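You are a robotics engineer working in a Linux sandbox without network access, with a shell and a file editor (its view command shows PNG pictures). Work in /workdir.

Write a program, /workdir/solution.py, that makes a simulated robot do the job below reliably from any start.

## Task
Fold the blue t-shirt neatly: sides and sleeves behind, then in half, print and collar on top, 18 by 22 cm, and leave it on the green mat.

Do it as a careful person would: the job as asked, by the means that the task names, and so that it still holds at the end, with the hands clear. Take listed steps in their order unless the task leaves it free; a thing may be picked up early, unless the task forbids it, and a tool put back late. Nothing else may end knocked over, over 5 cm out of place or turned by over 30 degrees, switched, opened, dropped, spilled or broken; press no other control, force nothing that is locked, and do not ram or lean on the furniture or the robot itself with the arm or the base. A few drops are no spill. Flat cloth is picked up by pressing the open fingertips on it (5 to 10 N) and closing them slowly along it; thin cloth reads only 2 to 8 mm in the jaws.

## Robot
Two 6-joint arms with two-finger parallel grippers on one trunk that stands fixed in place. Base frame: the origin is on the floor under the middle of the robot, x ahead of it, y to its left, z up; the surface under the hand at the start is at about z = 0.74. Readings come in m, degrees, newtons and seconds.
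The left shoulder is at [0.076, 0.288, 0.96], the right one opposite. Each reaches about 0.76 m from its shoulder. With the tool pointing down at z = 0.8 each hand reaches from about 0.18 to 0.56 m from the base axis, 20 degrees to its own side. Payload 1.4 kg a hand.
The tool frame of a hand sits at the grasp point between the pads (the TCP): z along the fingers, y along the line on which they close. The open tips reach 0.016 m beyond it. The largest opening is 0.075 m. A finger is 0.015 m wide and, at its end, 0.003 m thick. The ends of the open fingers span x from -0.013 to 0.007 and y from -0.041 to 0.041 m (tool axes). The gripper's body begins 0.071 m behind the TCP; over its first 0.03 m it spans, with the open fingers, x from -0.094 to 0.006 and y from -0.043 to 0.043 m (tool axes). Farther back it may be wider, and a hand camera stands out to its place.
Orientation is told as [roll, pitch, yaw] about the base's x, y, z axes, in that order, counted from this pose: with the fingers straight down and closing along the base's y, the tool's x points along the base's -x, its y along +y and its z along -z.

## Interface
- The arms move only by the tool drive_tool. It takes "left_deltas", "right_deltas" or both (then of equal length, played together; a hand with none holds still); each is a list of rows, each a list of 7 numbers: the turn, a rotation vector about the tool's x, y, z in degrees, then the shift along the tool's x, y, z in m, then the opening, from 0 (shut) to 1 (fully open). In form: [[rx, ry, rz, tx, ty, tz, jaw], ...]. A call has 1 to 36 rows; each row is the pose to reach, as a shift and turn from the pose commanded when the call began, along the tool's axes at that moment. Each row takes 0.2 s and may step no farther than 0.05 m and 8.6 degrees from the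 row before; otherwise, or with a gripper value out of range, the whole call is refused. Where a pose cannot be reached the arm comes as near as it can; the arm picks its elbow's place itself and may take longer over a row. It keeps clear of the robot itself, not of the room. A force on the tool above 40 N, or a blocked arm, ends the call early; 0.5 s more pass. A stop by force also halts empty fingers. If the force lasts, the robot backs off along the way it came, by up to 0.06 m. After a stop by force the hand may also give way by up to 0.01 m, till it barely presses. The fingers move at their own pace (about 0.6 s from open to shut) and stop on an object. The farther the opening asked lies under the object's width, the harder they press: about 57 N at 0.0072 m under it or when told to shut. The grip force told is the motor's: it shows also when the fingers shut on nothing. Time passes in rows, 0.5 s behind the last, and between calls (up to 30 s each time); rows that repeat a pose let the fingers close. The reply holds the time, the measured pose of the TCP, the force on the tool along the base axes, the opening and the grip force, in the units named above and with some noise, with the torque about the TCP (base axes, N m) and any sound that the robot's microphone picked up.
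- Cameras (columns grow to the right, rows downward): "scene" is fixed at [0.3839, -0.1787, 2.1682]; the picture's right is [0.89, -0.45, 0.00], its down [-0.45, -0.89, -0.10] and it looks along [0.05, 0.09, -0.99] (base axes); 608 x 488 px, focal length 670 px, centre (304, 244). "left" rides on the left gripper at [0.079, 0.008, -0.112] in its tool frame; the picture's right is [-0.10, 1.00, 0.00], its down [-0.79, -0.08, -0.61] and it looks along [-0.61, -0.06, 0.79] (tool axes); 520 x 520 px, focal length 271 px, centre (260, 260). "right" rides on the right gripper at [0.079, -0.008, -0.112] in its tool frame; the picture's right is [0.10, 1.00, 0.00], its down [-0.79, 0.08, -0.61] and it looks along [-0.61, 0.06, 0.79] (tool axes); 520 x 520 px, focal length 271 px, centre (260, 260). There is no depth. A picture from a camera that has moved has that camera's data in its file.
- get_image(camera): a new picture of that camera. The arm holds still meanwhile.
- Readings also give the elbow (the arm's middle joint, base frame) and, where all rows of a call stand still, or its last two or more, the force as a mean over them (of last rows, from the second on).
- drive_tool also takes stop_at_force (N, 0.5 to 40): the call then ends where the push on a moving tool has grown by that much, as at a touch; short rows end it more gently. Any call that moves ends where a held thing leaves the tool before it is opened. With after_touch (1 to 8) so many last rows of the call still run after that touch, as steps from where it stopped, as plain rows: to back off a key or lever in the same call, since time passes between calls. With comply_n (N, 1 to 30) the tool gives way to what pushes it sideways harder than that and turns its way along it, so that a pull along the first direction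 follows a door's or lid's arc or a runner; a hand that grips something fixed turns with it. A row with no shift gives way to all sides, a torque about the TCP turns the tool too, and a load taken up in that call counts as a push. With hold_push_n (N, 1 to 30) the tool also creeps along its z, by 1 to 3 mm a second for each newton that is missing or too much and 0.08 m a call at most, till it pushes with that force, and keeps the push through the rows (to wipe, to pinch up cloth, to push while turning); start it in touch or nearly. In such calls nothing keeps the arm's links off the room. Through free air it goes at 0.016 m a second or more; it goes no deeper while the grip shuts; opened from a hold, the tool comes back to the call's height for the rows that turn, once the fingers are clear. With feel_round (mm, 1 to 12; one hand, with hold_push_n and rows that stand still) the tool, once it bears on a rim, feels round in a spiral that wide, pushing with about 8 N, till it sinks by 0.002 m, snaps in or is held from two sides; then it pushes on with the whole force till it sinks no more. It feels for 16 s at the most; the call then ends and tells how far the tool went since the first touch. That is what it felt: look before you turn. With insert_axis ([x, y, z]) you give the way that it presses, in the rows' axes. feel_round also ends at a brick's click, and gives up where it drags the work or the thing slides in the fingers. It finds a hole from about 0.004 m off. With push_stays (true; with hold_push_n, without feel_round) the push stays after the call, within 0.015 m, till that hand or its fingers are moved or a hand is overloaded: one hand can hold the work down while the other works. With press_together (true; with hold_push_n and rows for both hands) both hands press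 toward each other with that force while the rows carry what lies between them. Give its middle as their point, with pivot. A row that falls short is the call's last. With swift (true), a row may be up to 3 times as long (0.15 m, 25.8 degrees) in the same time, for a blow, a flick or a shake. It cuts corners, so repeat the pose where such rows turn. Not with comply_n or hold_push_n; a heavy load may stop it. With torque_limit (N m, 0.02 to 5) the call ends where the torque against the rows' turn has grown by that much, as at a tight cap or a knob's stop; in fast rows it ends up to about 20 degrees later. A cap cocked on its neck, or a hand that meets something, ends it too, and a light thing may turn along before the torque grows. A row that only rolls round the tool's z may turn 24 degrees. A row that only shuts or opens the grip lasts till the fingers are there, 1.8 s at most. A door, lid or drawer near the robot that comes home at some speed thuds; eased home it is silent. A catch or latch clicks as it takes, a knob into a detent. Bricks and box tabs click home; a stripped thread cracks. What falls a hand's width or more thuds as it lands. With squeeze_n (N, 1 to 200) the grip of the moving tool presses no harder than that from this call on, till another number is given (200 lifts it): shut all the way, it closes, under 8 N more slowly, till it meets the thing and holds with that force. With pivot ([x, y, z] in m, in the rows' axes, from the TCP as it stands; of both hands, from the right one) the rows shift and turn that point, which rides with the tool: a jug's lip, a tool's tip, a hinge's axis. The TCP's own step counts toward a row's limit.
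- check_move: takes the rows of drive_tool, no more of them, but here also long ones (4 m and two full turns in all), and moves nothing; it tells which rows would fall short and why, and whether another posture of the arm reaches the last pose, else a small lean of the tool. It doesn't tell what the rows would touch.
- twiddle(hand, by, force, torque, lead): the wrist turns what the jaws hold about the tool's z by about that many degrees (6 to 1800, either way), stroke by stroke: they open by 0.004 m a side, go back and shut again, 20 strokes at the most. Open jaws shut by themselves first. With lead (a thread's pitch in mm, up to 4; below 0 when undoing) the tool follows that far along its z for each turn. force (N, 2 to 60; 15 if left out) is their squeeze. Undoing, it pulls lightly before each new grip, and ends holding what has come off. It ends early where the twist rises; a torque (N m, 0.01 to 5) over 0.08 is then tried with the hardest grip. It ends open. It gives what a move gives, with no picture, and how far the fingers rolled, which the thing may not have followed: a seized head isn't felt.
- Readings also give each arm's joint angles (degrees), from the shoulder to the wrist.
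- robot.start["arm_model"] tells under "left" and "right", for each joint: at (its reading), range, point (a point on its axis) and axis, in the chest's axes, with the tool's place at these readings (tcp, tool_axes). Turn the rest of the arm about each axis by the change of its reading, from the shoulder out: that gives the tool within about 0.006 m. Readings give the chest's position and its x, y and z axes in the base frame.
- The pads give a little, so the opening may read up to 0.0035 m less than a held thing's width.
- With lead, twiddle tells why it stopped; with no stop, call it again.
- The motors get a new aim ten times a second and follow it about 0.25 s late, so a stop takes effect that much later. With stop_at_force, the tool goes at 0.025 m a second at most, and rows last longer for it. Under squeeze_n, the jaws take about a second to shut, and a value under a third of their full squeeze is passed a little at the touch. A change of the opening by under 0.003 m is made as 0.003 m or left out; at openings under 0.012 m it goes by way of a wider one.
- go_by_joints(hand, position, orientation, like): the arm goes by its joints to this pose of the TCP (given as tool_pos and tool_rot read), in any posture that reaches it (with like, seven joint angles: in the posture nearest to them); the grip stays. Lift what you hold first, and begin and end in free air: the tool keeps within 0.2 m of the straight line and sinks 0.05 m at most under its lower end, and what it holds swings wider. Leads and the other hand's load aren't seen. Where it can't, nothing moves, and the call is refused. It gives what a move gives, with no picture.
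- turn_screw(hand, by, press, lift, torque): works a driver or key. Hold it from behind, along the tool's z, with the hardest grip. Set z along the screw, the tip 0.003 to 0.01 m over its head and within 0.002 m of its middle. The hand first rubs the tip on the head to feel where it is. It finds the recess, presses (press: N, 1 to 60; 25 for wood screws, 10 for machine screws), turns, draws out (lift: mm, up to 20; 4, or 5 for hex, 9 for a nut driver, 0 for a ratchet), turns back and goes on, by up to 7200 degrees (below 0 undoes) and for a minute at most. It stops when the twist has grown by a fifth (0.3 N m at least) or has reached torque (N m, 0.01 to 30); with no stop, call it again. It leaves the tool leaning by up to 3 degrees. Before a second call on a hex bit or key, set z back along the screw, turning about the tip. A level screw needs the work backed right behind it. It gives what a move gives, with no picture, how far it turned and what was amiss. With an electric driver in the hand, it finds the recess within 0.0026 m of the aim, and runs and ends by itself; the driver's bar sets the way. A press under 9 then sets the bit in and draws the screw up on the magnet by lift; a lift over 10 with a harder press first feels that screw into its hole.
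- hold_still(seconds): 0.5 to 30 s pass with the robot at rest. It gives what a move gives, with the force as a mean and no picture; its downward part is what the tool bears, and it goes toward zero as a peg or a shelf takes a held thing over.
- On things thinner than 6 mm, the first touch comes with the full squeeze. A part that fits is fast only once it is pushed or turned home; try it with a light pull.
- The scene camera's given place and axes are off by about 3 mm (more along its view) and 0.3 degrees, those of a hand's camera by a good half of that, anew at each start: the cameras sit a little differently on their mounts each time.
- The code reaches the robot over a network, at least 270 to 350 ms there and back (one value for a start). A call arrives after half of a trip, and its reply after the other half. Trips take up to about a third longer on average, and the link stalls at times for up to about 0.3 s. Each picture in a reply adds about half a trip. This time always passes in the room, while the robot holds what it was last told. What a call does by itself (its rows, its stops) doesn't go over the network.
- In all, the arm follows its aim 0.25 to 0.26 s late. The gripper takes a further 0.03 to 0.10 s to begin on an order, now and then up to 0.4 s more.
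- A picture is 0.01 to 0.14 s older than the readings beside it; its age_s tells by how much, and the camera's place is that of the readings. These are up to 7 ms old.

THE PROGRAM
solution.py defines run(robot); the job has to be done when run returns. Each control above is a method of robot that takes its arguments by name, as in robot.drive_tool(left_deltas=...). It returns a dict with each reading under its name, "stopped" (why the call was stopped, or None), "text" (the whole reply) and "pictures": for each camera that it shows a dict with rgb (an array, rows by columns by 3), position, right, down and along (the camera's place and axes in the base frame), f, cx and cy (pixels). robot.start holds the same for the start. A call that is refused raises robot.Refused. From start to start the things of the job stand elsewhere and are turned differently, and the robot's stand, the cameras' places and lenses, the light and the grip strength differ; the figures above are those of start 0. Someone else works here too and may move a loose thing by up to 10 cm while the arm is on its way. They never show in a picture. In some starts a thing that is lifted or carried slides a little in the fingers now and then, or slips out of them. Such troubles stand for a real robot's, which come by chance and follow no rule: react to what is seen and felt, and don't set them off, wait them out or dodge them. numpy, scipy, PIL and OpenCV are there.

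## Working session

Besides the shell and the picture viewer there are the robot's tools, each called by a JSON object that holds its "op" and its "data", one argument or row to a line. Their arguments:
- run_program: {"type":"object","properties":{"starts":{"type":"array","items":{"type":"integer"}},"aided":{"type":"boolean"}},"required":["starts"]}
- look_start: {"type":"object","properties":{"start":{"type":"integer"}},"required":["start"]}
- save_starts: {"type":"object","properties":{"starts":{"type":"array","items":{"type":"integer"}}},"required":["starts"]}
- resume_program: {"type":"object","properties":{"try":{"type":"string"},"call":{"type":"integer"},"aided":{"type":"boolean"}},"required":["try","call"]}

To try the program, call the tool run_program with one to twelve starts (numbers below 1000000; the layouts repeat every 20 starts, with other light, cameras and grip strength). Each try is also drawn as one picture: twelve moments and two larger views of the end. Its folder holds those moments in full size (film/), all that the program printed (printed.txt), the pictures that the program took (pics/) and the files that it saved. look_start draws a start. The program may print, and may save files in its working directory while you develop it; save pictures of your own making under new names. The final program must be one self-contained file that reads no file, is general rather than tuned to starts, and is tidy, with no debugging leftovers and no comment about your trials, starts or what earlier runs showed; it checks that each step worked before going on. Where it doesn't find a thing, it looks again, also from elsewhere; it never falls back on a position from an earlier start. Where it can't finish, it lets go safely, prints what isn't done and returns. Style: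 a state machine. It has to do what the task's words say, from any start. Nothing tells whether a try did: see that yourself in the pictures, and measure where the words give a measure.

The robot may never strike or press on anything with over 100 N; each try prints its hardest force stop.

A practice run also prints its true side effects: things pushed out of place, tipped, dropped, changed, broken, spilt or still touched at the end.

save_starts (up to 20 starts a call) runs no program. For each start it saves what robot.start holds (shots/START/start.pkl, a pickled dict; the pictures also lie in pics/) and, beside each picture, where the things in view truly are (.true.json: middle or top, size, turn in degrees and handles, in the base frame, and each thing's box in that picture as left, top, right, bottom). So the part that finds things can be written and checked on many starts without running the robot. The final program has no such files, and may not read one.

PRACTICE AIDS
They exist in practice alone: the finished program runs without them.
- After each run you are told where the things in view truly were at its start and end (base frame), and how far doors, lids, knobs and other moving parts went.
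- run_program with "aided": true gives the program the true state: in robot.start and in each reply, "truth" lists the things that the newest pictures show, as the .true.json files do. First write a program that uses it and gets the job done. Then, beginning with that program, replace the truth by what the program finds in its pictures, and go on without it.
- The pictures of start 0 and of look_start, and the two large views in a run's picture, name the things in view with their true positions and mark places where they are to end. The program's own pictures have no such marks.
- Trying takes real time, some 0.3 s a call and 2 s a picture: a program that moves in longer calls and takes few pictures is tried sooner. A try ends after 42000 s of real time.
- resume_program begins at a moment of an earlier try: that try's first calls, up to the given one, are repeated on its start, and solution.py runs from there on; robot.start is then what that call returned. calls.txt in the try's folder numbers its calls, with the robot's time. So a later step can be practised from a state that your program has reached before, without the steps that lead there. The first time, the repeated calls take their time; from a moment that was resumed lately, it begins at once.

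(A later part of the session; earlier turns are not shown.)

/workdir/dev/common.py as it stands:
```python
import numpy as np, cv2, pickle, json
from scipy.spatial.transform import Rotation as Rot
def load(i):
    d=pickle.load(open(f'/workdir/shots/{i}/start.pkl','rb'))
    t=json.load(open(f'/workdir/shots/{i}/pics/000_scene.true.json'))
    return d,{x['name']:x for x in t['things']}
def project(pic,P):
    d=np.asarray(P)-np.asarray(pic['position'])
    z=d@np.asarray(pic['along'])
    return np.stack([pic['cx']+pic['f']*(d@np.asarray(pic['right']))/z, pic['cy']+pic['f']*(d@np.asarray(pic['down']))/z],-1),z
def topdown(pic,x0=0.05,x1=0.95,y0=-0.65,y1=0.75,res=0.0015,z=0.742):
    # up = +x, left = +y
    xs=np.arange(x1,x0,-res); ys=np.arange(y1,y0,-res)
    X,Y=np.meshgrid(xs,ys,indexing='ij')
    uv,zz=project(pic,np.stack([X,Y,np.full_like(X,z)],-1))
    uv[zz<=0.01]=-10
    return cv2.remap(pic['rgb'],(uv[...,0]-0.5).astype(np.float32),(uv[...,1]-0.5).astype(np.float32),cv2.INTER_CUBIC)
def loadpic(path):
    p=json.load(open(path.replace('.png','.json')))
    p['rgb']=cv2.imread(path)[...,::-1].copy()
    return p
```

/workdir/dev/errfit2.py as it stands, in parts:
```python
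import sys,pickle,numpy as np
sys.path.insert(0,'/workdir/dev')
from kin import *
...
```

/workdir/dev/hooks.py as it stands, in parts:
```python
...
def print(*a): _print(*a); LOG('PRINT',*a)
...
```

```bash
cd /workdir && ls runs/021_start240 runs/021_start240/film && ls runs/021_start240/pics | tail -6 && cat > dev/ends.py <<'EOF'
import sys,glob,numpy as np,cv2
sys.path.insert(0,'/workdir/dev')
from common import *
out=sys.argv[1]; tiles=[]
for r in sys.argv[2:]:
    p=loadpic(sorted(glob.glob(r+'/pics/*_scene.png'))[-1])
    res=0.001
    im=topdown(p,0.25,0.85,-0.6,0.1,res,0.755)
    l=np.log(cv2.GaussianBlur(im.astype(np.float32),(0,0),1.5)+8)
    blue=(l[...,2]-l[...,0]>0.22)&~((l[...,1]-(l[...,0]+l[...,2])/2>0.2)&(l[...,1]-l[...,2]>0.1))
    blue=cv2.morphologyEx(blue.astype(np.uint8),cv2.MORPH_OPEN,np.ones((7,7)))
    c=max(cv2.findContours(blue,cv2.RETR_EXTERNAL,cv2.CHAIN_APPROX_NONE)[0],key=cv2.contourArea)
    (cx,cy),(w,h),a=cv2.minAreaRect(c)
    fill=cv2.contourArea(c)/(w*h)
    t=cv2.getRectSubPix(im,(380,380),(cx,cy))
    t=np.clip(255*(t/255.0)**0.75,0,255).astype(np.uint8)
    cv2.putText(t,f"{r.split('start')[-1]} {min(w,h)/10:.1f}x{max(w,h)/10:.1f} fill {fill:.2f}",(5,18),cv2.FONT_HERSHEY_SIMPLEX,0.6,(255,255,0),2)
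    print(r,f"{min(w,h)/10:.1f} x {max(w,h)/10:.1f} fill {fill:.2f}")
    tiles.append(t)
while len(tiles)%4: tiles.append(np.zeros_like(tiles[0]))
cv2.imwrite(out,np.vstack([np.hstack(tiles[i:i+4]) for i in range(0,len(tiles),4)])[...,::-1])
EOF
python dev/ends.py /tmp/ends021.png runs/021_start*
```

```text
runs/021_start240:
calls.txt
film
film.png
pics
printed.txt
solution.py

runs/021_start240/film:
00_0s.png
01_10s.png
02_27s.png
03_43s.png
04_64s.png
05_76s.png
06_96s.png
07_104s.png
08_126s.png
09_163s.png
10_179s.png
11_193s.png
092_right.json
092_right.png
095_right.json
095_right.png
105_scene.json
105_scene.png
runs/021_start240 19.3 x 21.2 fill 0.92
runs/021_start241 17.8 x 20.8 fill 0.93
runs/021_start242 18.1 x 21.1 fill 0.93
runs/021_start243 18.1 x 21.3 fill 0.96
runs/021_start244 17.7 x 21.3 fill 0.93
runs/021_start245 19.0 x 21.2 fill 0.94
runs/021_start246 17.4 x 21.2 fill 0.91
runs/021_start247 18.5 x 21.8 fill 0.93
runs/021_start248 17.1 x 21.5 fill 0.93
runs/021_start249 18.1 x 20.9 fill 0.94
runs/021_start250 17.9 x 21.2 fill 0.95
runs/021_start251 19.1 x 21.3 fill 0.92
```

View /tmp/ends021.png

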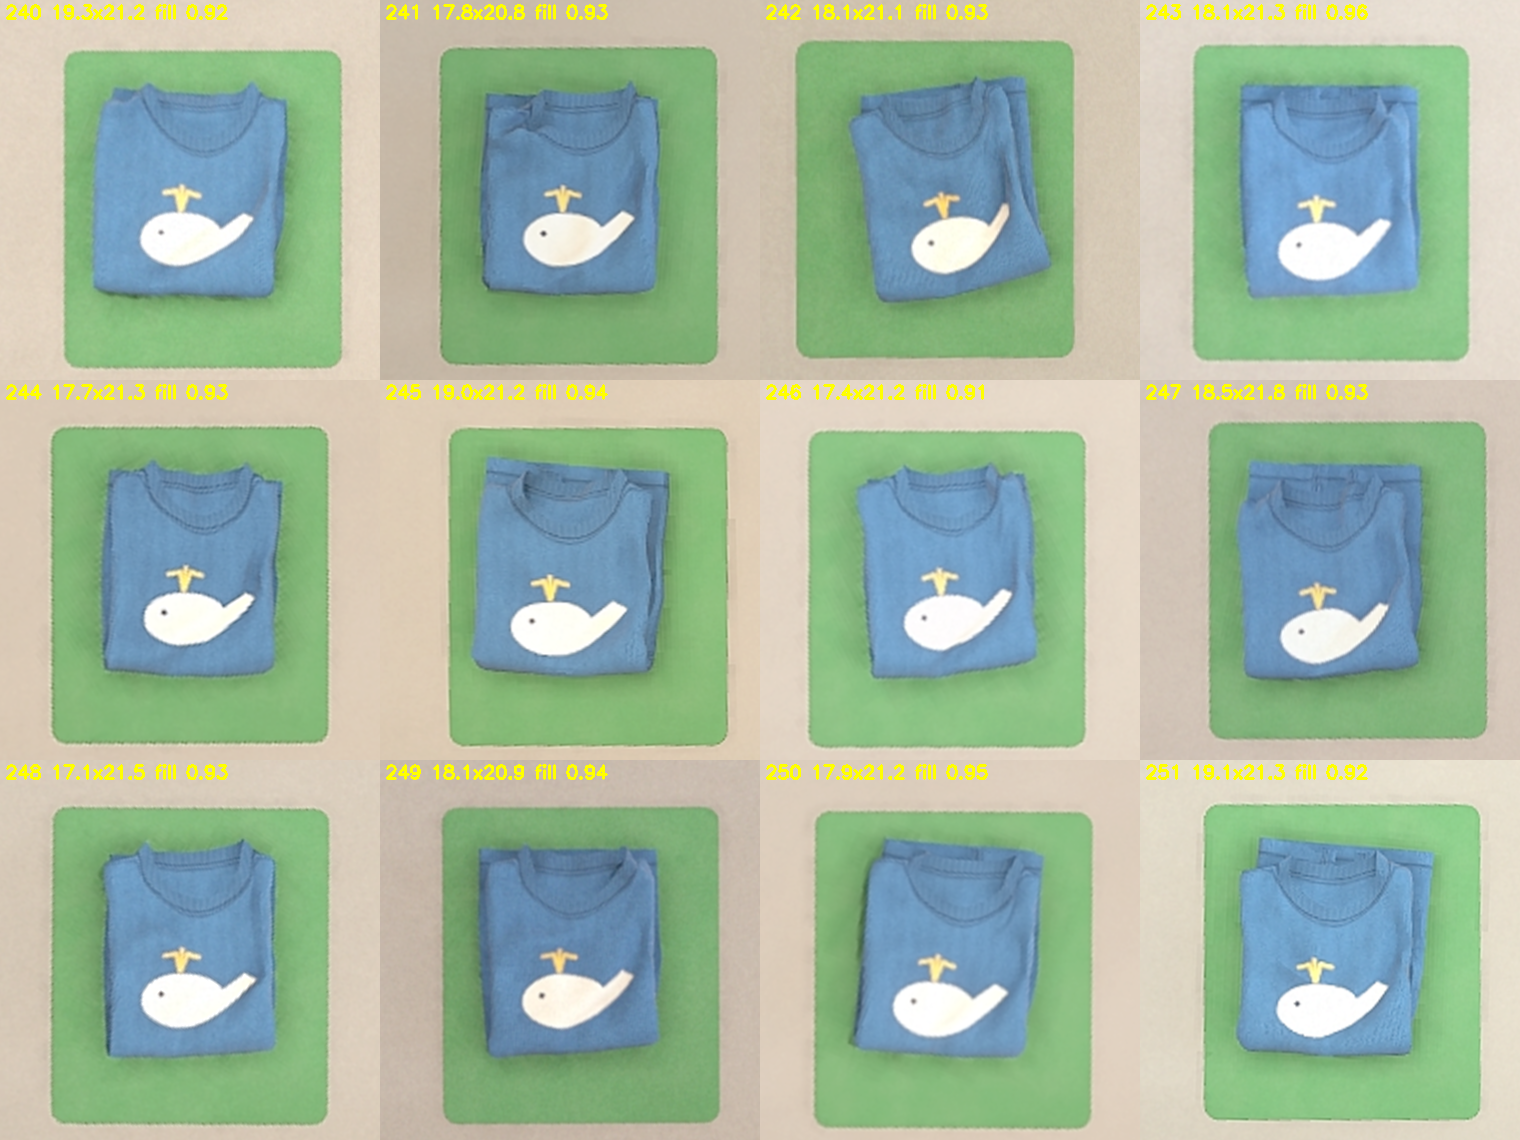

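{"op": "run_program", "data": {
  "starts": [252,253,254,255,256,257,258,259,265,275],
  "aided": false
}}

```text
start 252: the program ran to its end; ended at 191 s after 84 calls; force stops 0; side effects: none; picture: runs/022_start252/film.png
truly, at the start (base frame, m): green mat top [0.5, -0.252, 0.743], turned -90.0 degrees; blue t-shirt middle [0.451, 0.288, 0.742], its own corners (two of the hem, then the upper outer ends) [[0.593, 0.041, 0.742], [0.262, 0.074, 0.742], [0.211, 0.427, 0.743], [0.713, 0.377, 0.743]], the middle of its top edge [0.471, 0.49, 0.742], 100% lying open
truly, at the end (base frame, m): green mat top [0.5, -0.252, 0.743], turned -90.0 degrees; blue t-shirt middle [0.526, -0.269, 0.756], its own corners (two of the hem, then the upper outer ends) [[0.611, -0.277, 0.76], [0.617, -0.29, 0.753], [0.543, -0.231, 0.766], [0.559, -0.322, 0.752]], the middle of its top edge [0.63, -0.277, 0.749], 25% lying open
The folded shirt lies on the mat and measures 18.1 by 21.7 cm.

start 253: the program ran to its end; ended at 213 s after 94 calls; force stops 0; side effects: none; picture: runs/022_start253/film.png
truly, at the start (base frame, m): green mat top [0.5, -0.202, 0.743], turned -90.0 degrees; blue t-shirt middle [0.437, 0.328, 0.742], its own corners (two of the hem, then the upper outer ends) [[0.613, 0.104, 0.742], [0.281, 0.089, 0.742], [0.18, 0.432, 0.743], [0.684, 0.453, 0.743]], the middle of its top edge [0.428, 0.531, 0.742], 100% lying open
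truly, at the end (base frame, m): green mat top [0.5, -0.202, 0.743], turned -90.0 degrees; blue t-shirt middle [0.499, -0.203, 0.756], its own corners (two of the hem, then the upper outer ends) [[0.611, -0.194, 0.757], [0.618, -0.228, 0.757], [0.509, -0.133, 0.762], [0.505, -0.258, 0.752]], the middle of its top edge [0.591, -0.207, 0.75], 26% lying open
The folded shirt lies on the mat and measures 18.4 by 22.4 cm.

start 254: the program ran to its end; ended at 204 s after 93 calls; force stops 0; side effects: none; picture: runs/022_start254/film.png
truly, at the start (base frame, m): green mat top [0.5, -0.202, 0.743], turned -90.0 degrees; blue t-shirt middle [0.435, 0.254, 0.742], its own corners (two of the hem, then the upper outer ends) [[0.599, 0.02, 0.742], [0.266, 0.025, 0.742], [0.184, 0.372, 0.743], [0.689, 0.366, 0.743]], the middle of its top edge [0.438, 0.457, 0.742], 100% lying open
truly, at the end (base frame, m): green mat top [0.5, -0.202, 0.743], turned -90.0 degrees; blue t-shirt middle [0.512, -0.189, 0.757], its own corners (two of the hem, then the upper outer ends) [[0.612, -0.173, 0.768], [0.613, -0.212, 0.754], [0.521, -0.136, 0.756], [0.491, -0.202, 0.75]], the middle of its top edge [0.569, -0.206, 0.764], 25% lying open
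The folded shirt lies on the mat and measures 19.0 by 21.2 cm.

start 255: the program ran to its end; ended at 191 s after 82 calls; force stops 0; side effects: none; picture: runs/022_start255/film.png
truly, at the start (base frame, m): green mat top [0.5, -0.202, 0.743], turned -90.0 degrees; blue t-shirt middle [0.463, 0.34, 0.742], its own corners (two of the hem, then the upper outer ends) [[0.548, 0.068, 0.742], [0.232, 0.172, 0.742], [0.26, 0.528, 0.743], [0.739, 0.369, 0.743]], the middle of its top edge [0.527, 0.532, 0.742], 100% lying open
truly, at the end (base frame, m): green mat top [0.5, -0.202, 0.743], turned -90.0 degrees; blue t-shirt middle [0.502, -0.19, 0.756], its own corners (two of the hem, then the upper outer ends) [[0.619, -0.168, 0.756], [0.607, -0.219, 0.756], [0.517, -0.125, 0.76], [0.511, -0.256, 0.752]], the middle of its top edge [0.592, -0.202, 0.749], 26% lying open
The folded shirt lies on the mat and measures 18.7 by 21.7 cm.

start 256: the program ran to its end; ended at 218 s after 90 calls; force stops 0; side effects: none; picture: runs/022_start256/film.png
truly, at the start (base frame, m): green mat top [0.55, -0.352, 0.743], turned -90.0 degrees; blue t-shirt middle [0.46, 0.148, 0.742], its own corners (two of the hem, then the upper outer ends) [[0.647, -0.068, 0.742], [0.316, -0.098, 0.742], [0.199, 0.239, 0.743], [0.701, 0.285, 0.743]], the middle of its top edge [0.442, 0.35, 0.742], 100% lying open
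truly, at the end (base frame, m): green mat top [0.55, -0.352, 0.743], turned -90.0 degrees; blue t-shirt middle [0.547, -0.359, 0.756], its own corners (two of the hem, then the upper outer ends) [[0.654, -0.347, 0.753], [0.656, -0.386, 0.755], [0.558, -0.288, 0.762], [0.533, -0.393, 0.752]], the middle of its top edge [0.639, -0.36, 0.757], 25% lying open
The folded shirt lies on the mat and measures 17.9 by 21.5 cm.

start 257: the program ran to its end; ended at 219 s after 94 calls; force stops 0; side effects: none; picture: runs/022_start257/film.png
truly, at the start (base frame, m): green mat top [0.5, -0.202, 0.743], turned -90.0 degrees; blue t-shirt middle [0.409, 0.351, 0.742], its own corners (two of the hem, then the upper outer ends) [[0.544, 0.1, 0.742], [0.214, 0.143, 0.742], [0.173, 0.497, 0.743], [0.674, 0.432, 0.743]], the middle of its top edge [0.435, 0.552, 0.742], 100% lying open
truly, at the end (base frame, m): green mat top [0.5, -0.202, 0.743], turned -90.0 degrees; blue t-shirt middle [0.509, -0.218, 0.756], its own corners (two of the hem, then the upper outer ends) [[0.614, -0.199, 0.758], [0.618, -0.221, 0.756], [0.511, -0.152, 0.769], [0.536, -0.265, 0.755]], the middle of its top edge [0.605, -0.213, 0.766], 24% lying open
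The folded shirt lies on the mat and measures 17.8 by 21.3 cm.

start 258: the program ran to its end; ended at 189 s after 84 calls; force stops 0; side effects: none; picture: runs/022_start258/film.png
truly, at the start (base frame, m): green mat top [0.5, -0.202, 0.743], turned -90.0 degrees; blue t-shirt middle [0.446, 0.268, 0.742], its own corners (two of the hem, then the upper outer ends) [[0.535, -0.003, 0.742], [0.217, 0.097, 0.742], [0.24, 0.454, 0.743], [0.721, 0.301, 0.743]], the middle of its top edge [0.507, 0.461, 0.742], 100% lying open
truly, at the end (base frame, m): green mat top [0.5, -0.202, 0.743], turned -90.0 degrees; blue t-shirt middle [0.506, -0.213, 0.756], its own corners (two of the hem, then the upper outer ends) [[0.608, -0.205, 0.759], [0.61, -0.216, 0.755], [0.508, -0.145, 0.76], [0.526, -0.283, 0.757]], the middle of its top edge [0.605, -0.199, 0.759], 24% lying open
The folded shirt lies on the mat and measures 17.1 by 21.9 cm.

start 259: the program ran to its end; ended at 223 s after 92 calls; force stops 0; side effects: none; picture: runs/022_start259/film.png
truly, at the start (base frame, m): green mat top [0.55, -0.352, 0.743], turned -90.0 degrees; blue t-shirt middle [0.442, 0.102, 0.742], its own corners (two of the hem, then the upper outer ends) [[0.607, -0.131, 0.742], [0.274, -0.128, 0.742], [0.191, 0.219, 0.743], [0.695, 0.215, 0.743]], the middle of its top edge [0.444, 0.305, 0.742], 100% lying open
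truly, at the end (base frame, m): green mat top [0.55, -0.352, 0.743], turned -90.0 degrees; blue t-shirt middle [0.554, -0.342, 0.756], its own corners (two of the hem, then the upper outer ends) [[0.656, -0.337, 0.757], [0.658, -0.363, 0.76], [0.573, -0.269, 0.762], [0.571, -0.392, 0.752]], the middle of its top edge [0.66, -0.346, 0.76], 24% lying open
The folded shirt lies on the mat and measures 17.9 by 21.1 cm.

start 265: the program ran to its end; ended at 227 s after 103 calls; force stops 0; side effects: none; picture: runs/022_start265/film.png
truly, at the start (base frame, m): green mat top [0.5, -0.202, 0.743], turned -90.0 degrees; blue t-shirt middle [0.447, 0.318, 0.742], its own corners (two of the hem, then the upper outer ends) [[0.653, 0.121, 0.742], [0.326, 0.06, 0.742], [0.178, 0.384, 0.743], [0.674, 0.477, 0.743]], the middle of its top edge [0.41, 0.517, 0.742], 100% lying open
truly, at the end (base frame, m): green mat top [0.5, -0.202, 0.743], turned -90.0 degrees; blue t-shirt middle [0.511, -0.185, 0.755], its own corners (two of the hem, then the upper outer ends) [[0.619, -0.165, 0.758], [0.622, -0.204, 0.757], [0.526, -0.114, 0.762], [0.537, -0.24, 0.752]], the middle of its top edge [0.608, -0.19, 0.757], 25% lying open
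The folded shirt lies on the mat and measures 18.3 by 21.6 cm.

start 275: the program ran to its end; ended at 231 s after 101 calls; force stops 0; side effects: none; picture: runs/022_start275/film.png
truly, at the start (base frame, m): green mat top [0.5, -0.202, 0.743], turned -90.0 degrees; blue t-shirt middle [0.463, 0.34, 0.742], its own corners (two of the hem, then the upper outer ends) [[0.548, 0.068, 0.742], [0.232, 0.172, 0.742], [0.26, 0.528, 0.743], [0.739, 0.369, 0.743]], the middle of its top edge [0.527, 0.532, 0.742], 100% lying open
truly, at the end (base frame, m): green mat top [0.5, -0.202, 0.743], turned -90.0 degrees; blue t-shirt middle [0.511, -0.186, 0.755], its own corners (two of the hem, then the upper outer ends) [[0.623, -0.162, 0.758], [0.632, -0.222, 0.757], [0.514, -0.118, 0.759], [0.529, -0.248, 0.752]], the middle of its top edge [0.608, -0.185, 0.75], 27% lying open
The folded shirt lies on the mat and measures 19.1 by 22.1 cm.
```

View /workdir/runs/021_start242/film.png

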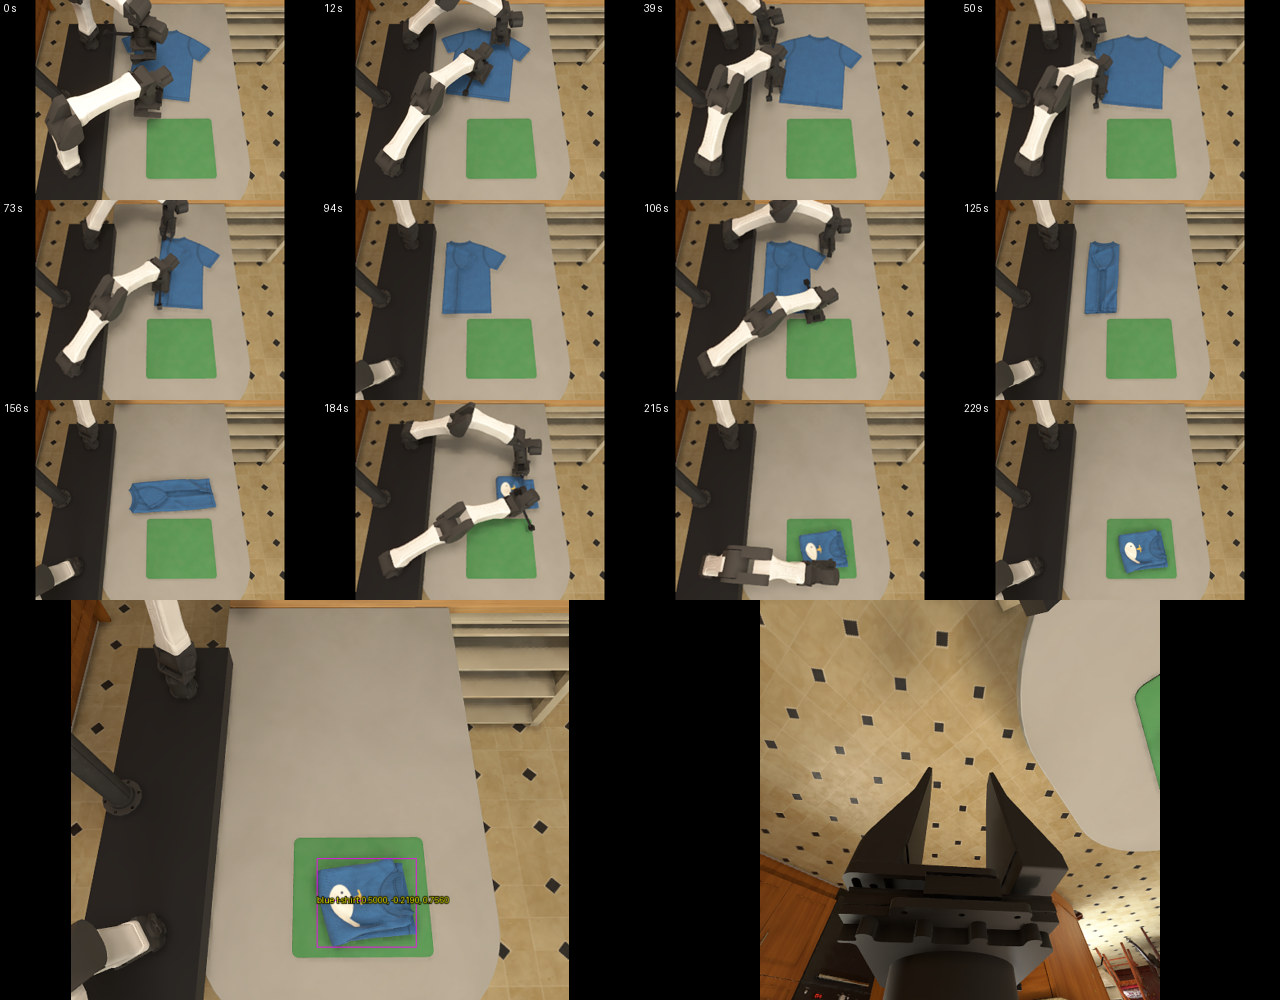

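```bash
cd /workdir && python dev/ends.py /tmp/ends022.png runs/022_start* && cat runs/02[12]_start*/printed.txt | sort | uniq -c | grep -v measures
```

```text
runs/022_start252 17.9 x 21.3 fill 0.93
runs/022_start253 18.0 x 22.3 fill 0.93
runs/022_start254 18.9 x 20.9 fill 0.94
runs/022_start255 18.4 x 21.5 fill 0.94
runs/022_start256 17.7 x 21.2 fill 0.96
runs/022_start257 17.6 x 21.1 fill 0.92
runs/022_start258 16.9 x 21.7 fill 0.95
runs/022_start259 17.4 x 20.8 fill 0.94
runs/022_start265 18.1 x 21.2 fill 0.95
runs/022_start275 19.1 x 21.6 fill 0.95
```

View /tmp/ends022.png

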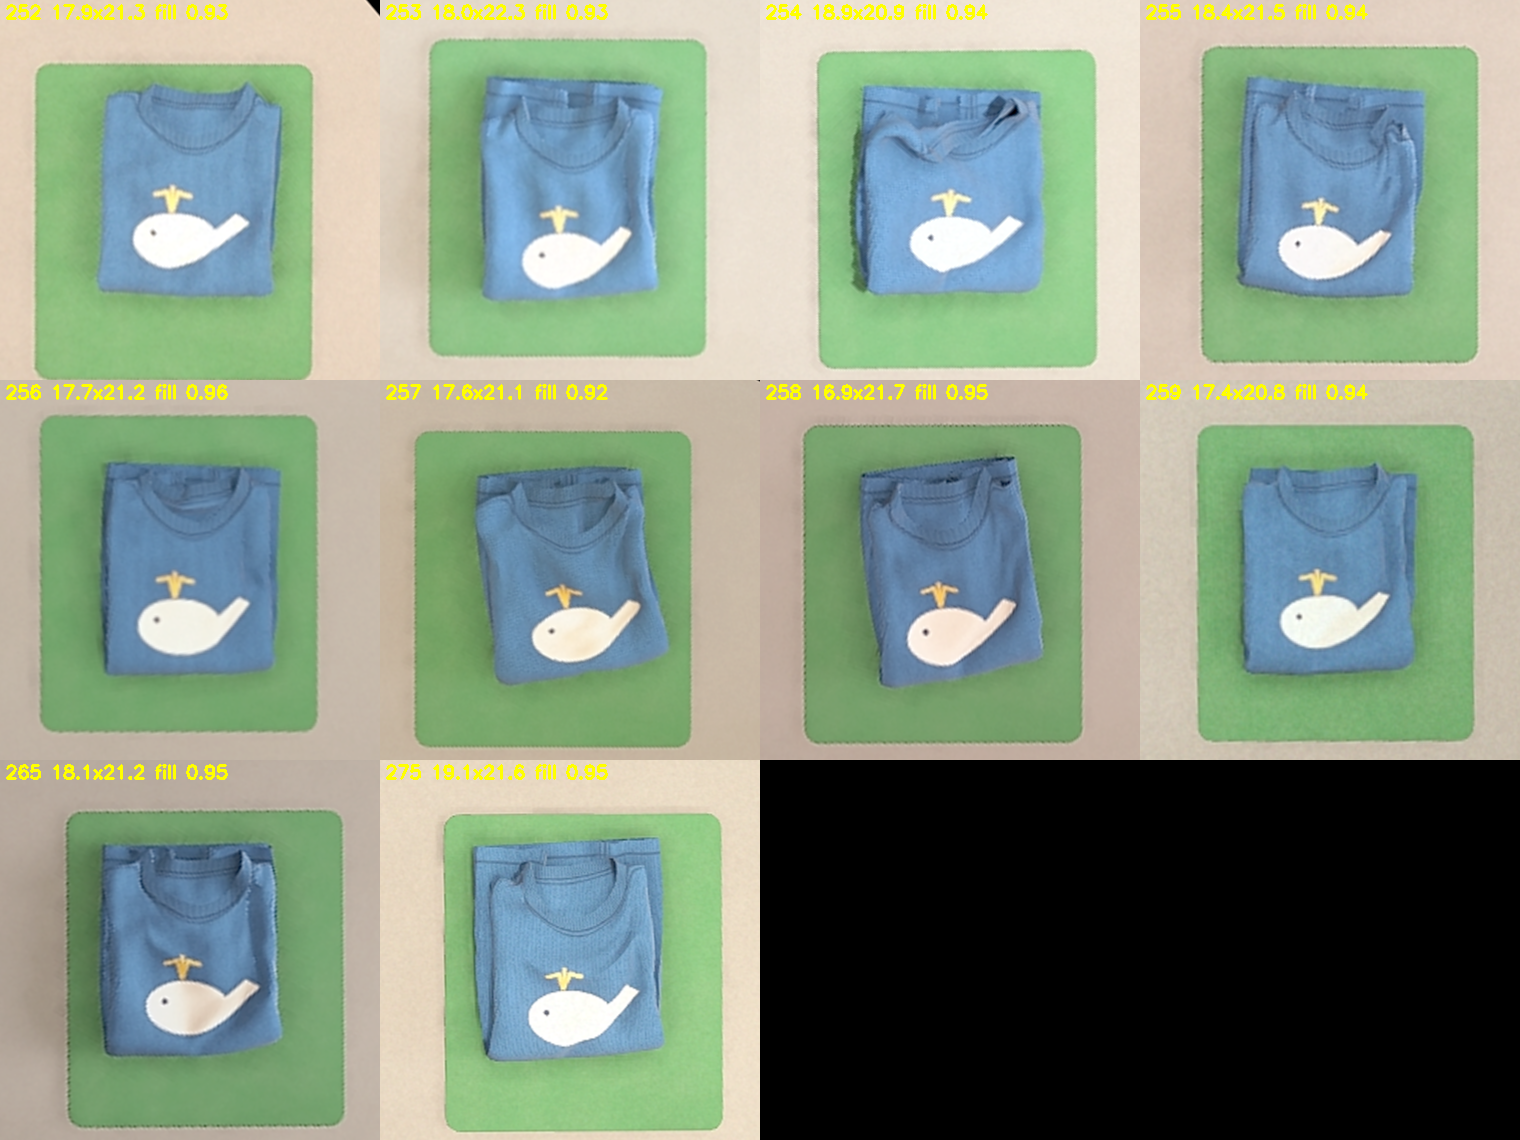

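```bash
cd /workdir && sed -n 55,95p runs/022_start254/calls.txt | cut -c1-220; ls runs/022_start254/pics | grep png | tail -24 | tr '\n' ' '; ls dev
```

```text
55 122.2 s drive_tool
56 130.3 s drive_tool
57 131.4 s drive_tool
58 132.6 s drive_tool
59 134.5 s drive_tool
60 140.0 s drive_tool
61 140.3 s get_image
62 146.5 s drive_tool
63 146.8 s get_image
64 147.4 s get_image
65 148.1 s get_image
66 150.9 s drive_tool
67 152.8 s drive_tool
68 153.1 s get_image
69 153.8 s get_image
70 156.5 s drive_tool
71 157.7 s drive_tool
72 163.0 s drive_tool
73 163.3 s get_image
74 164.0 s get_image
75 166.1 s drive_tool
76 168.2 s drive_tool
77 170.2 s drive_tool
78 176.5 s drive_tool
79 176.9 s get_image
80 181.7 s drive_tool
81 182.1 s get_image
82 182.6 s get_image
83 185.0 s drive_tool
84 186.9 s drive_tool
85 187.2 s get_image
86 189.6 s drive_tool
87 191.1 s drive_tool
88 195.9 s drive_tool
89 197.4 s drive_tool
90 198.6 s drive_tool
91 200.3 s drive_tool
92 203.7 s drive_tool
93 204.0 s get_image
024_right.png 033_scene.png 036_scene.png 046_scene.png 049_scene.png 050_left.png 051_right.png 055_left.png 056_right.png 065_scene.png 068_scene.png 078_scene.png 080_scene.png 081_left.png 082_right.png 085_left.png 086_right.png 091_left.png 092_right.png 099_scene.png 101_scene.png 102_right.png 105_right.png 114_scene.png al2.py
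align.py
base.py
build.sh
clr.py
common.py
crease.py
creep.py
devlog.py
e1.py
e2.py
e3.py
e4.py
ends.py
errfit.py
errfit2.py
fake.py
fake2.py
fake3.py
hooks.py
hp.py
keys.py
kin.py
mkres.py
model7.py
mont.py
pic.py
r1.py
reloc.py
restab.py
resume.py
shp.py
slides.py
stages.py
summ.py
td.py
turns.py
v.sh
x6.py
x6lib.py
```

View /workdir/runs/022_start254/film.png

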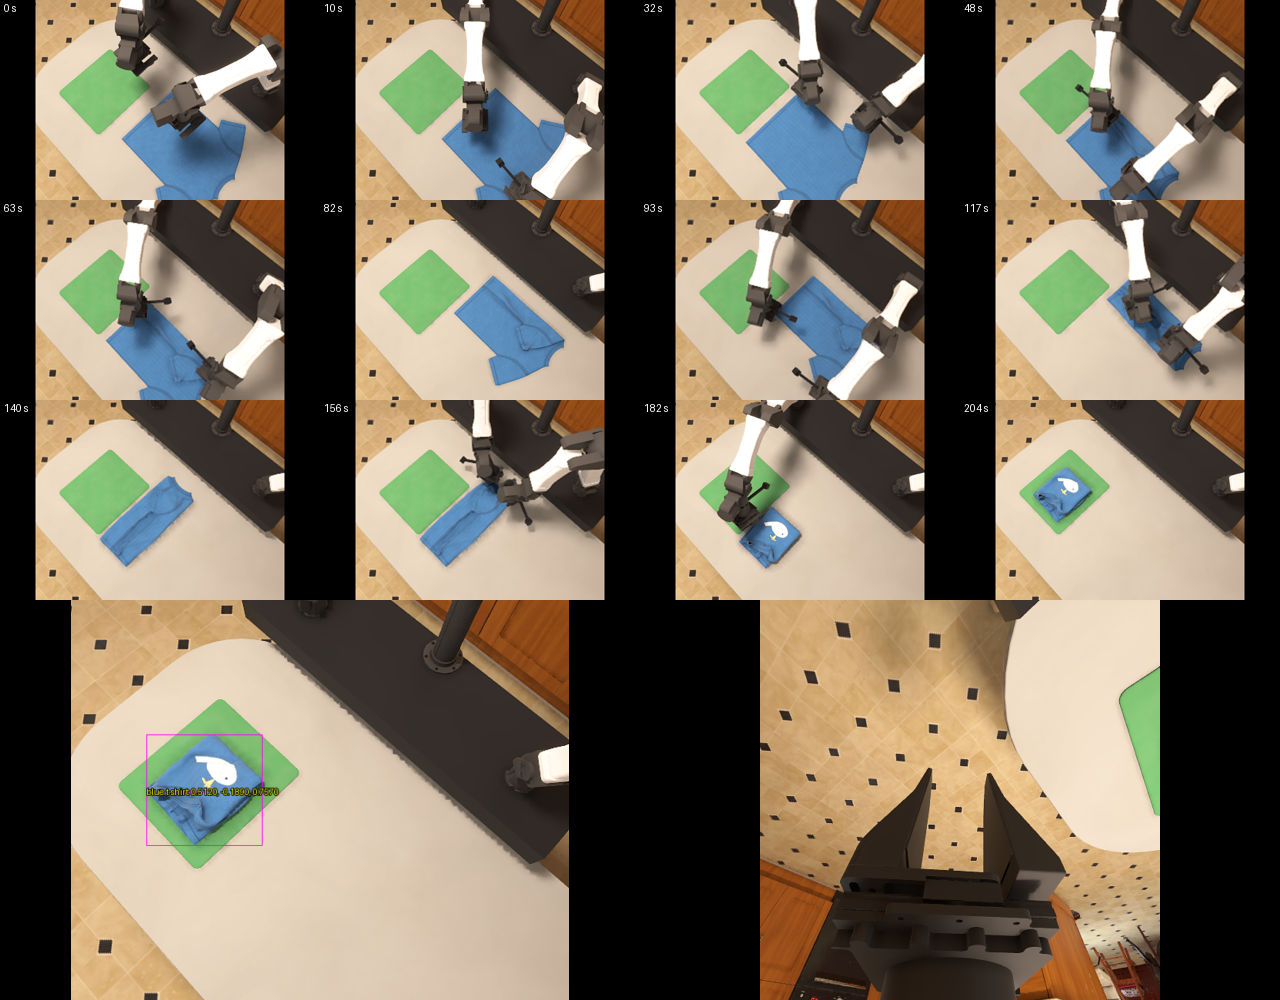

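```bash
cd /workdir && cat > /tmp/m.py <<'EOF'
import sys,glob,numpy as np,cv2
sys.path.insert(0,'/workdir/dev')
from common import *
rows=[]
for r in sys.argv[2:]:
    L=sorted(glob.glob(r+'/pics/*_left.png'))[-3:]
    n=[int(p.split('/')[-1][:3]) for p in L]
    t=[]
    for k in n[1:]:
        t+= [cv2.imread(f'{r}/pics/{k:03d}_left.png'),cv2.imread(f'{r}/pics/{k+1:03d}_right.png')]
    S=[p for p in sorted(glob.glob(r+'/pics/*_scene.png')) if int(p.split('/')[-1][:3])>n[-1]][0]
    td=topdown(loadpic(S),0.40,0.76,-0.15,0.21,0.36/520,0.755)[...,::-1]
    t.append(cv2.resize(td,(520,520)))
    rows.append(np.hstack([cv2.resize(x,(390,390)) for x in t]))
im=np.vstack(rows)
cv2.imwrite(sys.argv[1],np.clip(255*(im/255.0)**0.7,0,255).astype(np.uint8))
EOF
python /tmp/m.py /tmp/m.png runs/022_start254 runs/022_start252 runs/022_start255
```

```text
(no output)
```

View /tmp/m.png

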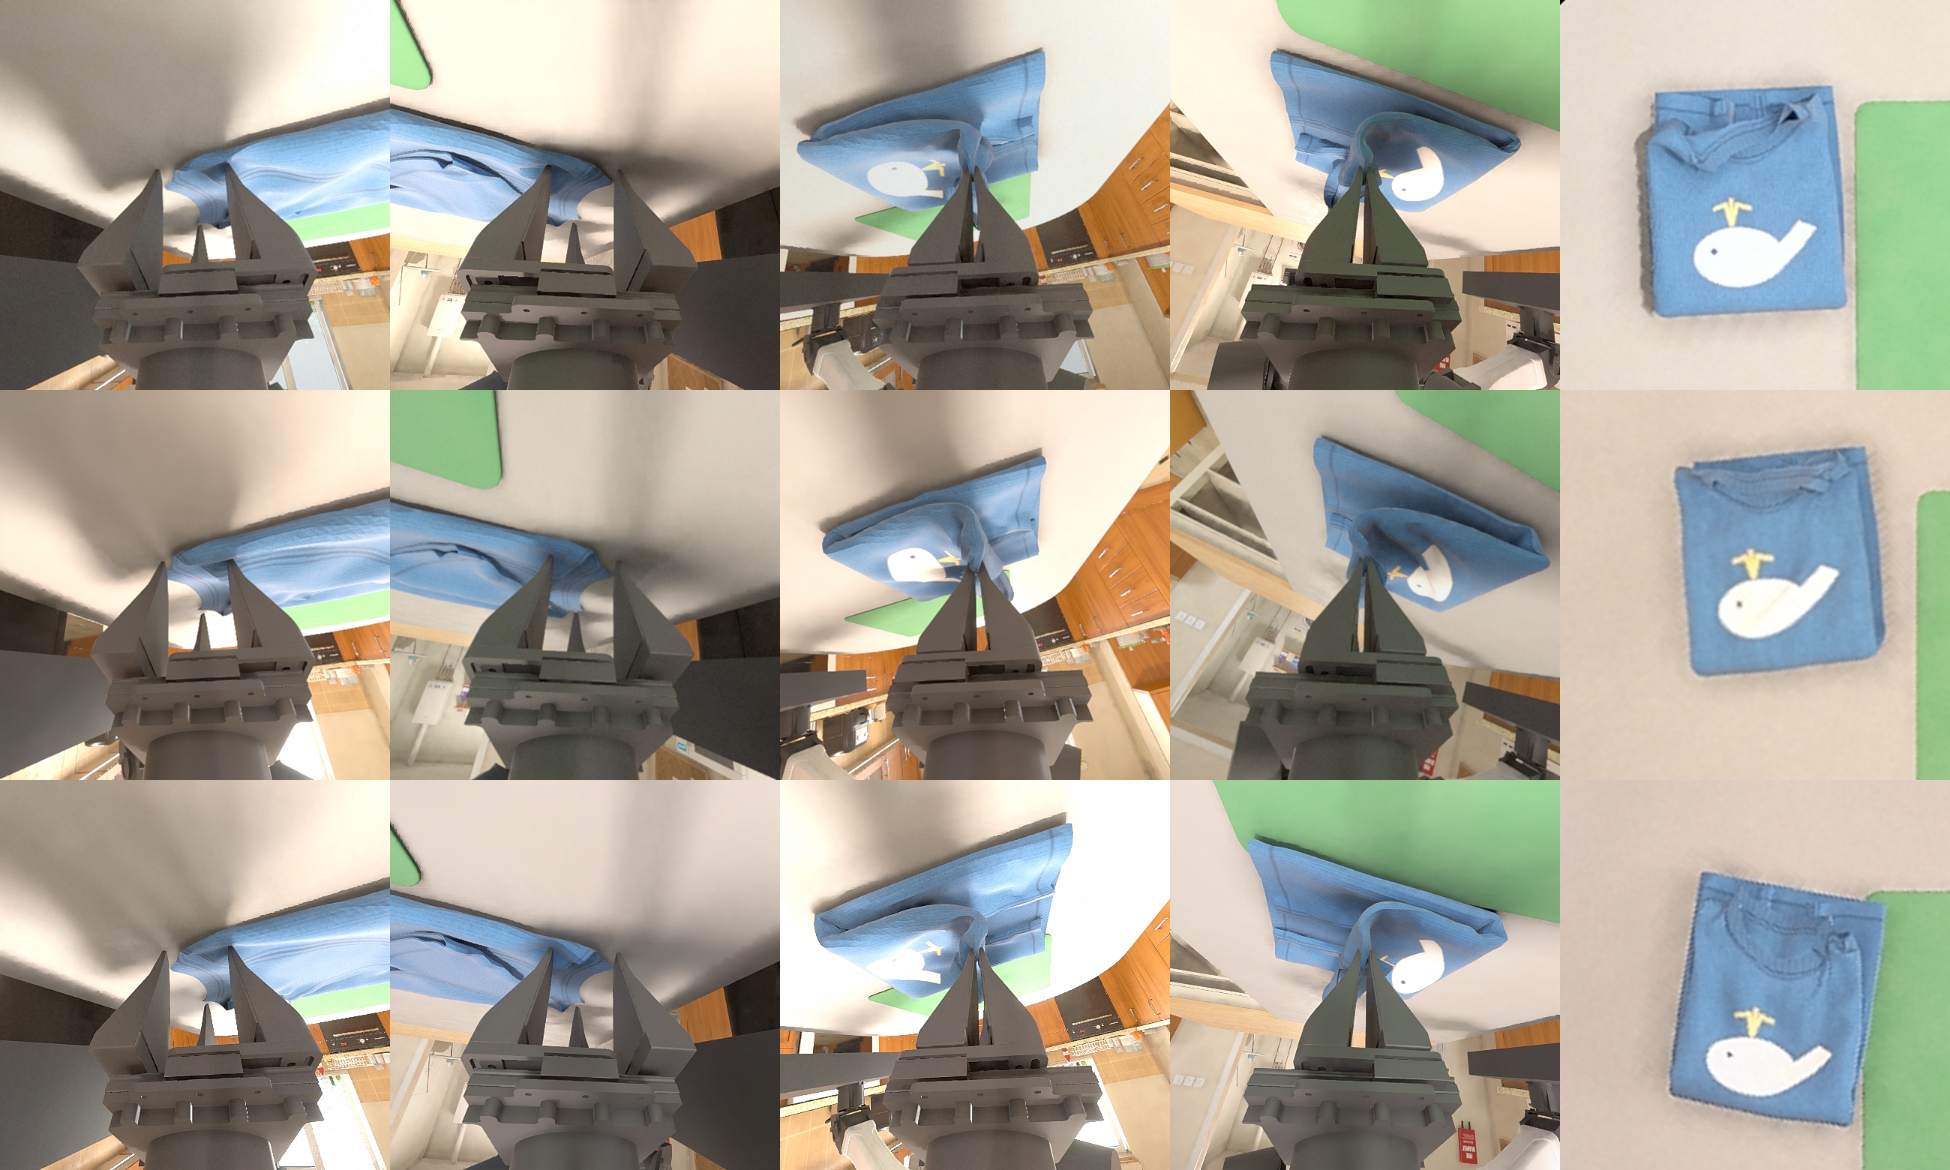

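```bash
cd /workdir && cat > dev/halves.py <<'EOF'
import sys,glob,numpy as np,cv2
sys.path.insert(0,'/workdir/dev')
from common import *
out=sys.argv[1]; tiles=[]
for r in sys.argv[2:]:
    L=sorted(glob.glob(r+'/pics/*_left.png'))
    n=int(L[-1].split('/')[-1][:3])
    S=[p for p in sorted(glob.glob(r+'/pics/*_scene.png')) if int(p.split('/')[-1][:3])>n][0]
    im=topdown(loadpic(S),0.3,0.85,-0.3,0.35,0.001,0.755)
    l=np.log(cv2.GaussianBlur(im.astype(np.float32),(0,0),1.5)+8)
    blue=(l[...,2]-l[...,0]>0.22)&~((l[...,1]-(l[...,0]+l[...,2])/2>0.2)&(l[...,1]-l[...,2]>0.1))
    blue=cv2.morphologyEx(blue.astype(np.uint8),cv2.MORPH_OPEN,np.ones((7,7)))
    c=max(cv2.findContours(blue,cv2.RETR_EXTERNAL,cv2.CHAIN_APPROX_NONE)[0],key=cv2.contourArea)
    (cx,cy),(w,h),a=cv2.minAreaRect(c)
    t=cv2.getRectSubPix(im,(260,270),(cx,cy))
    t=np.clip(255*(t/255.0)**0.75,0,255).astype(np.uint8)
    cv2.putText(t,f"{r.split('start')[-1]}",(5,18),cv2.FONT_HERSHEY_SIMPLEX,0.6,(255,0,0),2)
    tiles.append(t)
N=6
while len(tiles)%N: tiles.append(np.zeros_like(tiles[0]))
cv2.imwrite(out,np.vstack([np.hstack(tiles[i:i+N]) for i in range(0,len(tiles),N)])[...,::-1])
EOF
python dev/halves.py /tmp/h.png runs/021_start* runs/022_start*; cat dev/resume.py dev/hooks.py dev/devlog.py
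```

```text
def run(robot):
    t=min(RESUME,key=lambda t:abs(t-robot.start['time_s'])); S=RESUME[t]
    spy=Spy(robot); spy.start=dict(robot.start); spy.start.setdefault('arm_model',MODEL)
    LOG('RESUME',S['name'],robot.start['time_s'],t); _print(S['name'])
    if 'vary' in globals(): vary(S['name'])
    job=Job(spy)
    for h,e in zip(job.arms.hands,S['cal']): h.wrist_error=np.radians(e); h.take_over()
    job.shirt=Frame(S['origin'],S['angle']); job.creases={NEAR:np.array(S['near']),FAR:np.array(S['far'])}
    job.outline=with_creases(job.creases); job.halving=S['halving']
    job.find=lambda:State.LOOK
    job.run()

def _hook(cls,name,after):
    f=getattr(cls,name)
    def g(s,*a,**k):
        r=f(s,*a,**k); after(s,r,*a,**k); return r
    setattr(cls,name,g)
def _look(s,r):
    d=distance_outside(s.shirt.local(s.sight.cloth_edge),s.outline)
    LOG('LOOK',s.shirt.origin,s.shirt.angle,'near',np.array(s.creases[-1]),'far',np.array(s.creases[1]),'in',float(np.mean(abs(d)<0.006)),'out',float(d.max()),'size',s.size if s.size is None else np.array(s.size),'mat',s.mat.origin,'->',r.name)
    if s.size is not None: LOG('  fill',float(area(s.sight.cloth)/np.prod(s.size)))
_hook(Job,'look',_look)
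_hook(Job,'relocate',lambda s,r,hand,frame,spot:LOG('  seen',hand.name,frame.local(r.origin)))
def _take(s,r,targets,spots):
    for hand,g in r.items(): LOG('  TOOK',hand.name,'want',float(spots[hand].depth),'depth',float(g.depth),'gap',float(hand.gap),'at',g.frame.local(g.pose[XY]),'edge',spots[hand].edge,'pose',g.pose)
_hook(Job,'take',_take)
_hook(Job,'plan_slide',lambda s,r,*a:r and LOG('SLIDE',*[p[k] for p in r.values() for k in (0,-1)]))
_hook(Arms,'calibrate',lambda s,r,hand,*a:LOG('cal',r,np.degrees(hand.wrist_error)))
_hook(Arms,'press',lambda s,r,t,p:[LOG('  pressed',h.name,h.measured) for h in t])
def _release(s,hands,*a,f=Arms.release):
    LOG('  RELEASE',*[h.measured for h in hands],*[h.aim[:3] for h in hands])
    if PICS:
        for h in hands: s.view(h)
    f(s,hands,*a)
Arms.release=_release
PICS=False
_print=print
def print(*a): _print(*a); LOG('PRINT',*a)
def run(robot):
    if 'vary' in globals(): vary(robot)
    Job(Spy(robot)).run()

# ---- development hooks
import time as _time
_log=open('log.txt','w')
def LOG(*a):
    _log.write(' '.join(np.array2string(np.asarray(x,float),precision=3,suppress_small=True,separator=',',max_line_width=999).replace(' ','') if isinstance(x,(np.ndarray,tuple)) else (f'{x:.4g}' if isinstance(x,float) else str(x)) for x in a)+'\n'); _log.flush()
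class Spy:
    def __init__(s,robot): s.robot=robot; s.start=robot.start; s.n=0; s.truth=None; s.Refused=robot.Refused; s.t=0
    def __getattr__(s,name):
        def f(**kw):
            r=getattr(s.robot,name)(**kw); s.n+=1
            if name=='drive_tool':
                s.t=r['time_s']
                LOG(f"   #{s.n} t={r['time_s']} rows={len(kw.get('left_deltas') or kw.get('right_deltas'))}",*[f"{h[0]}:{r[h+'_tool_pos']}{r[h+'_tool_rot']} F{r[h+'_contact_force']} g{r[h+'_finger_gap']}".replace(', ',',') for h in ('left','right') if h+'_deltas' in kw],r['stopped'] or '',*[l for l in r['text'].split('\n') if 'reach' in l or 'sound' in l or 'heard' in l])
            elif name=='get_image':
                t=r.get('truth'); t=t.get('things',t) if isinstance(t,dict) else t
                for x in t or []:
                    if 'neck' in x: s.truth=x
                x=s.truth
                LOG(f"   #{s.n} pic {kw['camera']}",*([str([x['own_corners'],x['neck'],x['top_z'],x['lies_open']]).replace(' ','')] if x and kw['camera']=='scene' else []))
            return r
        return f
```

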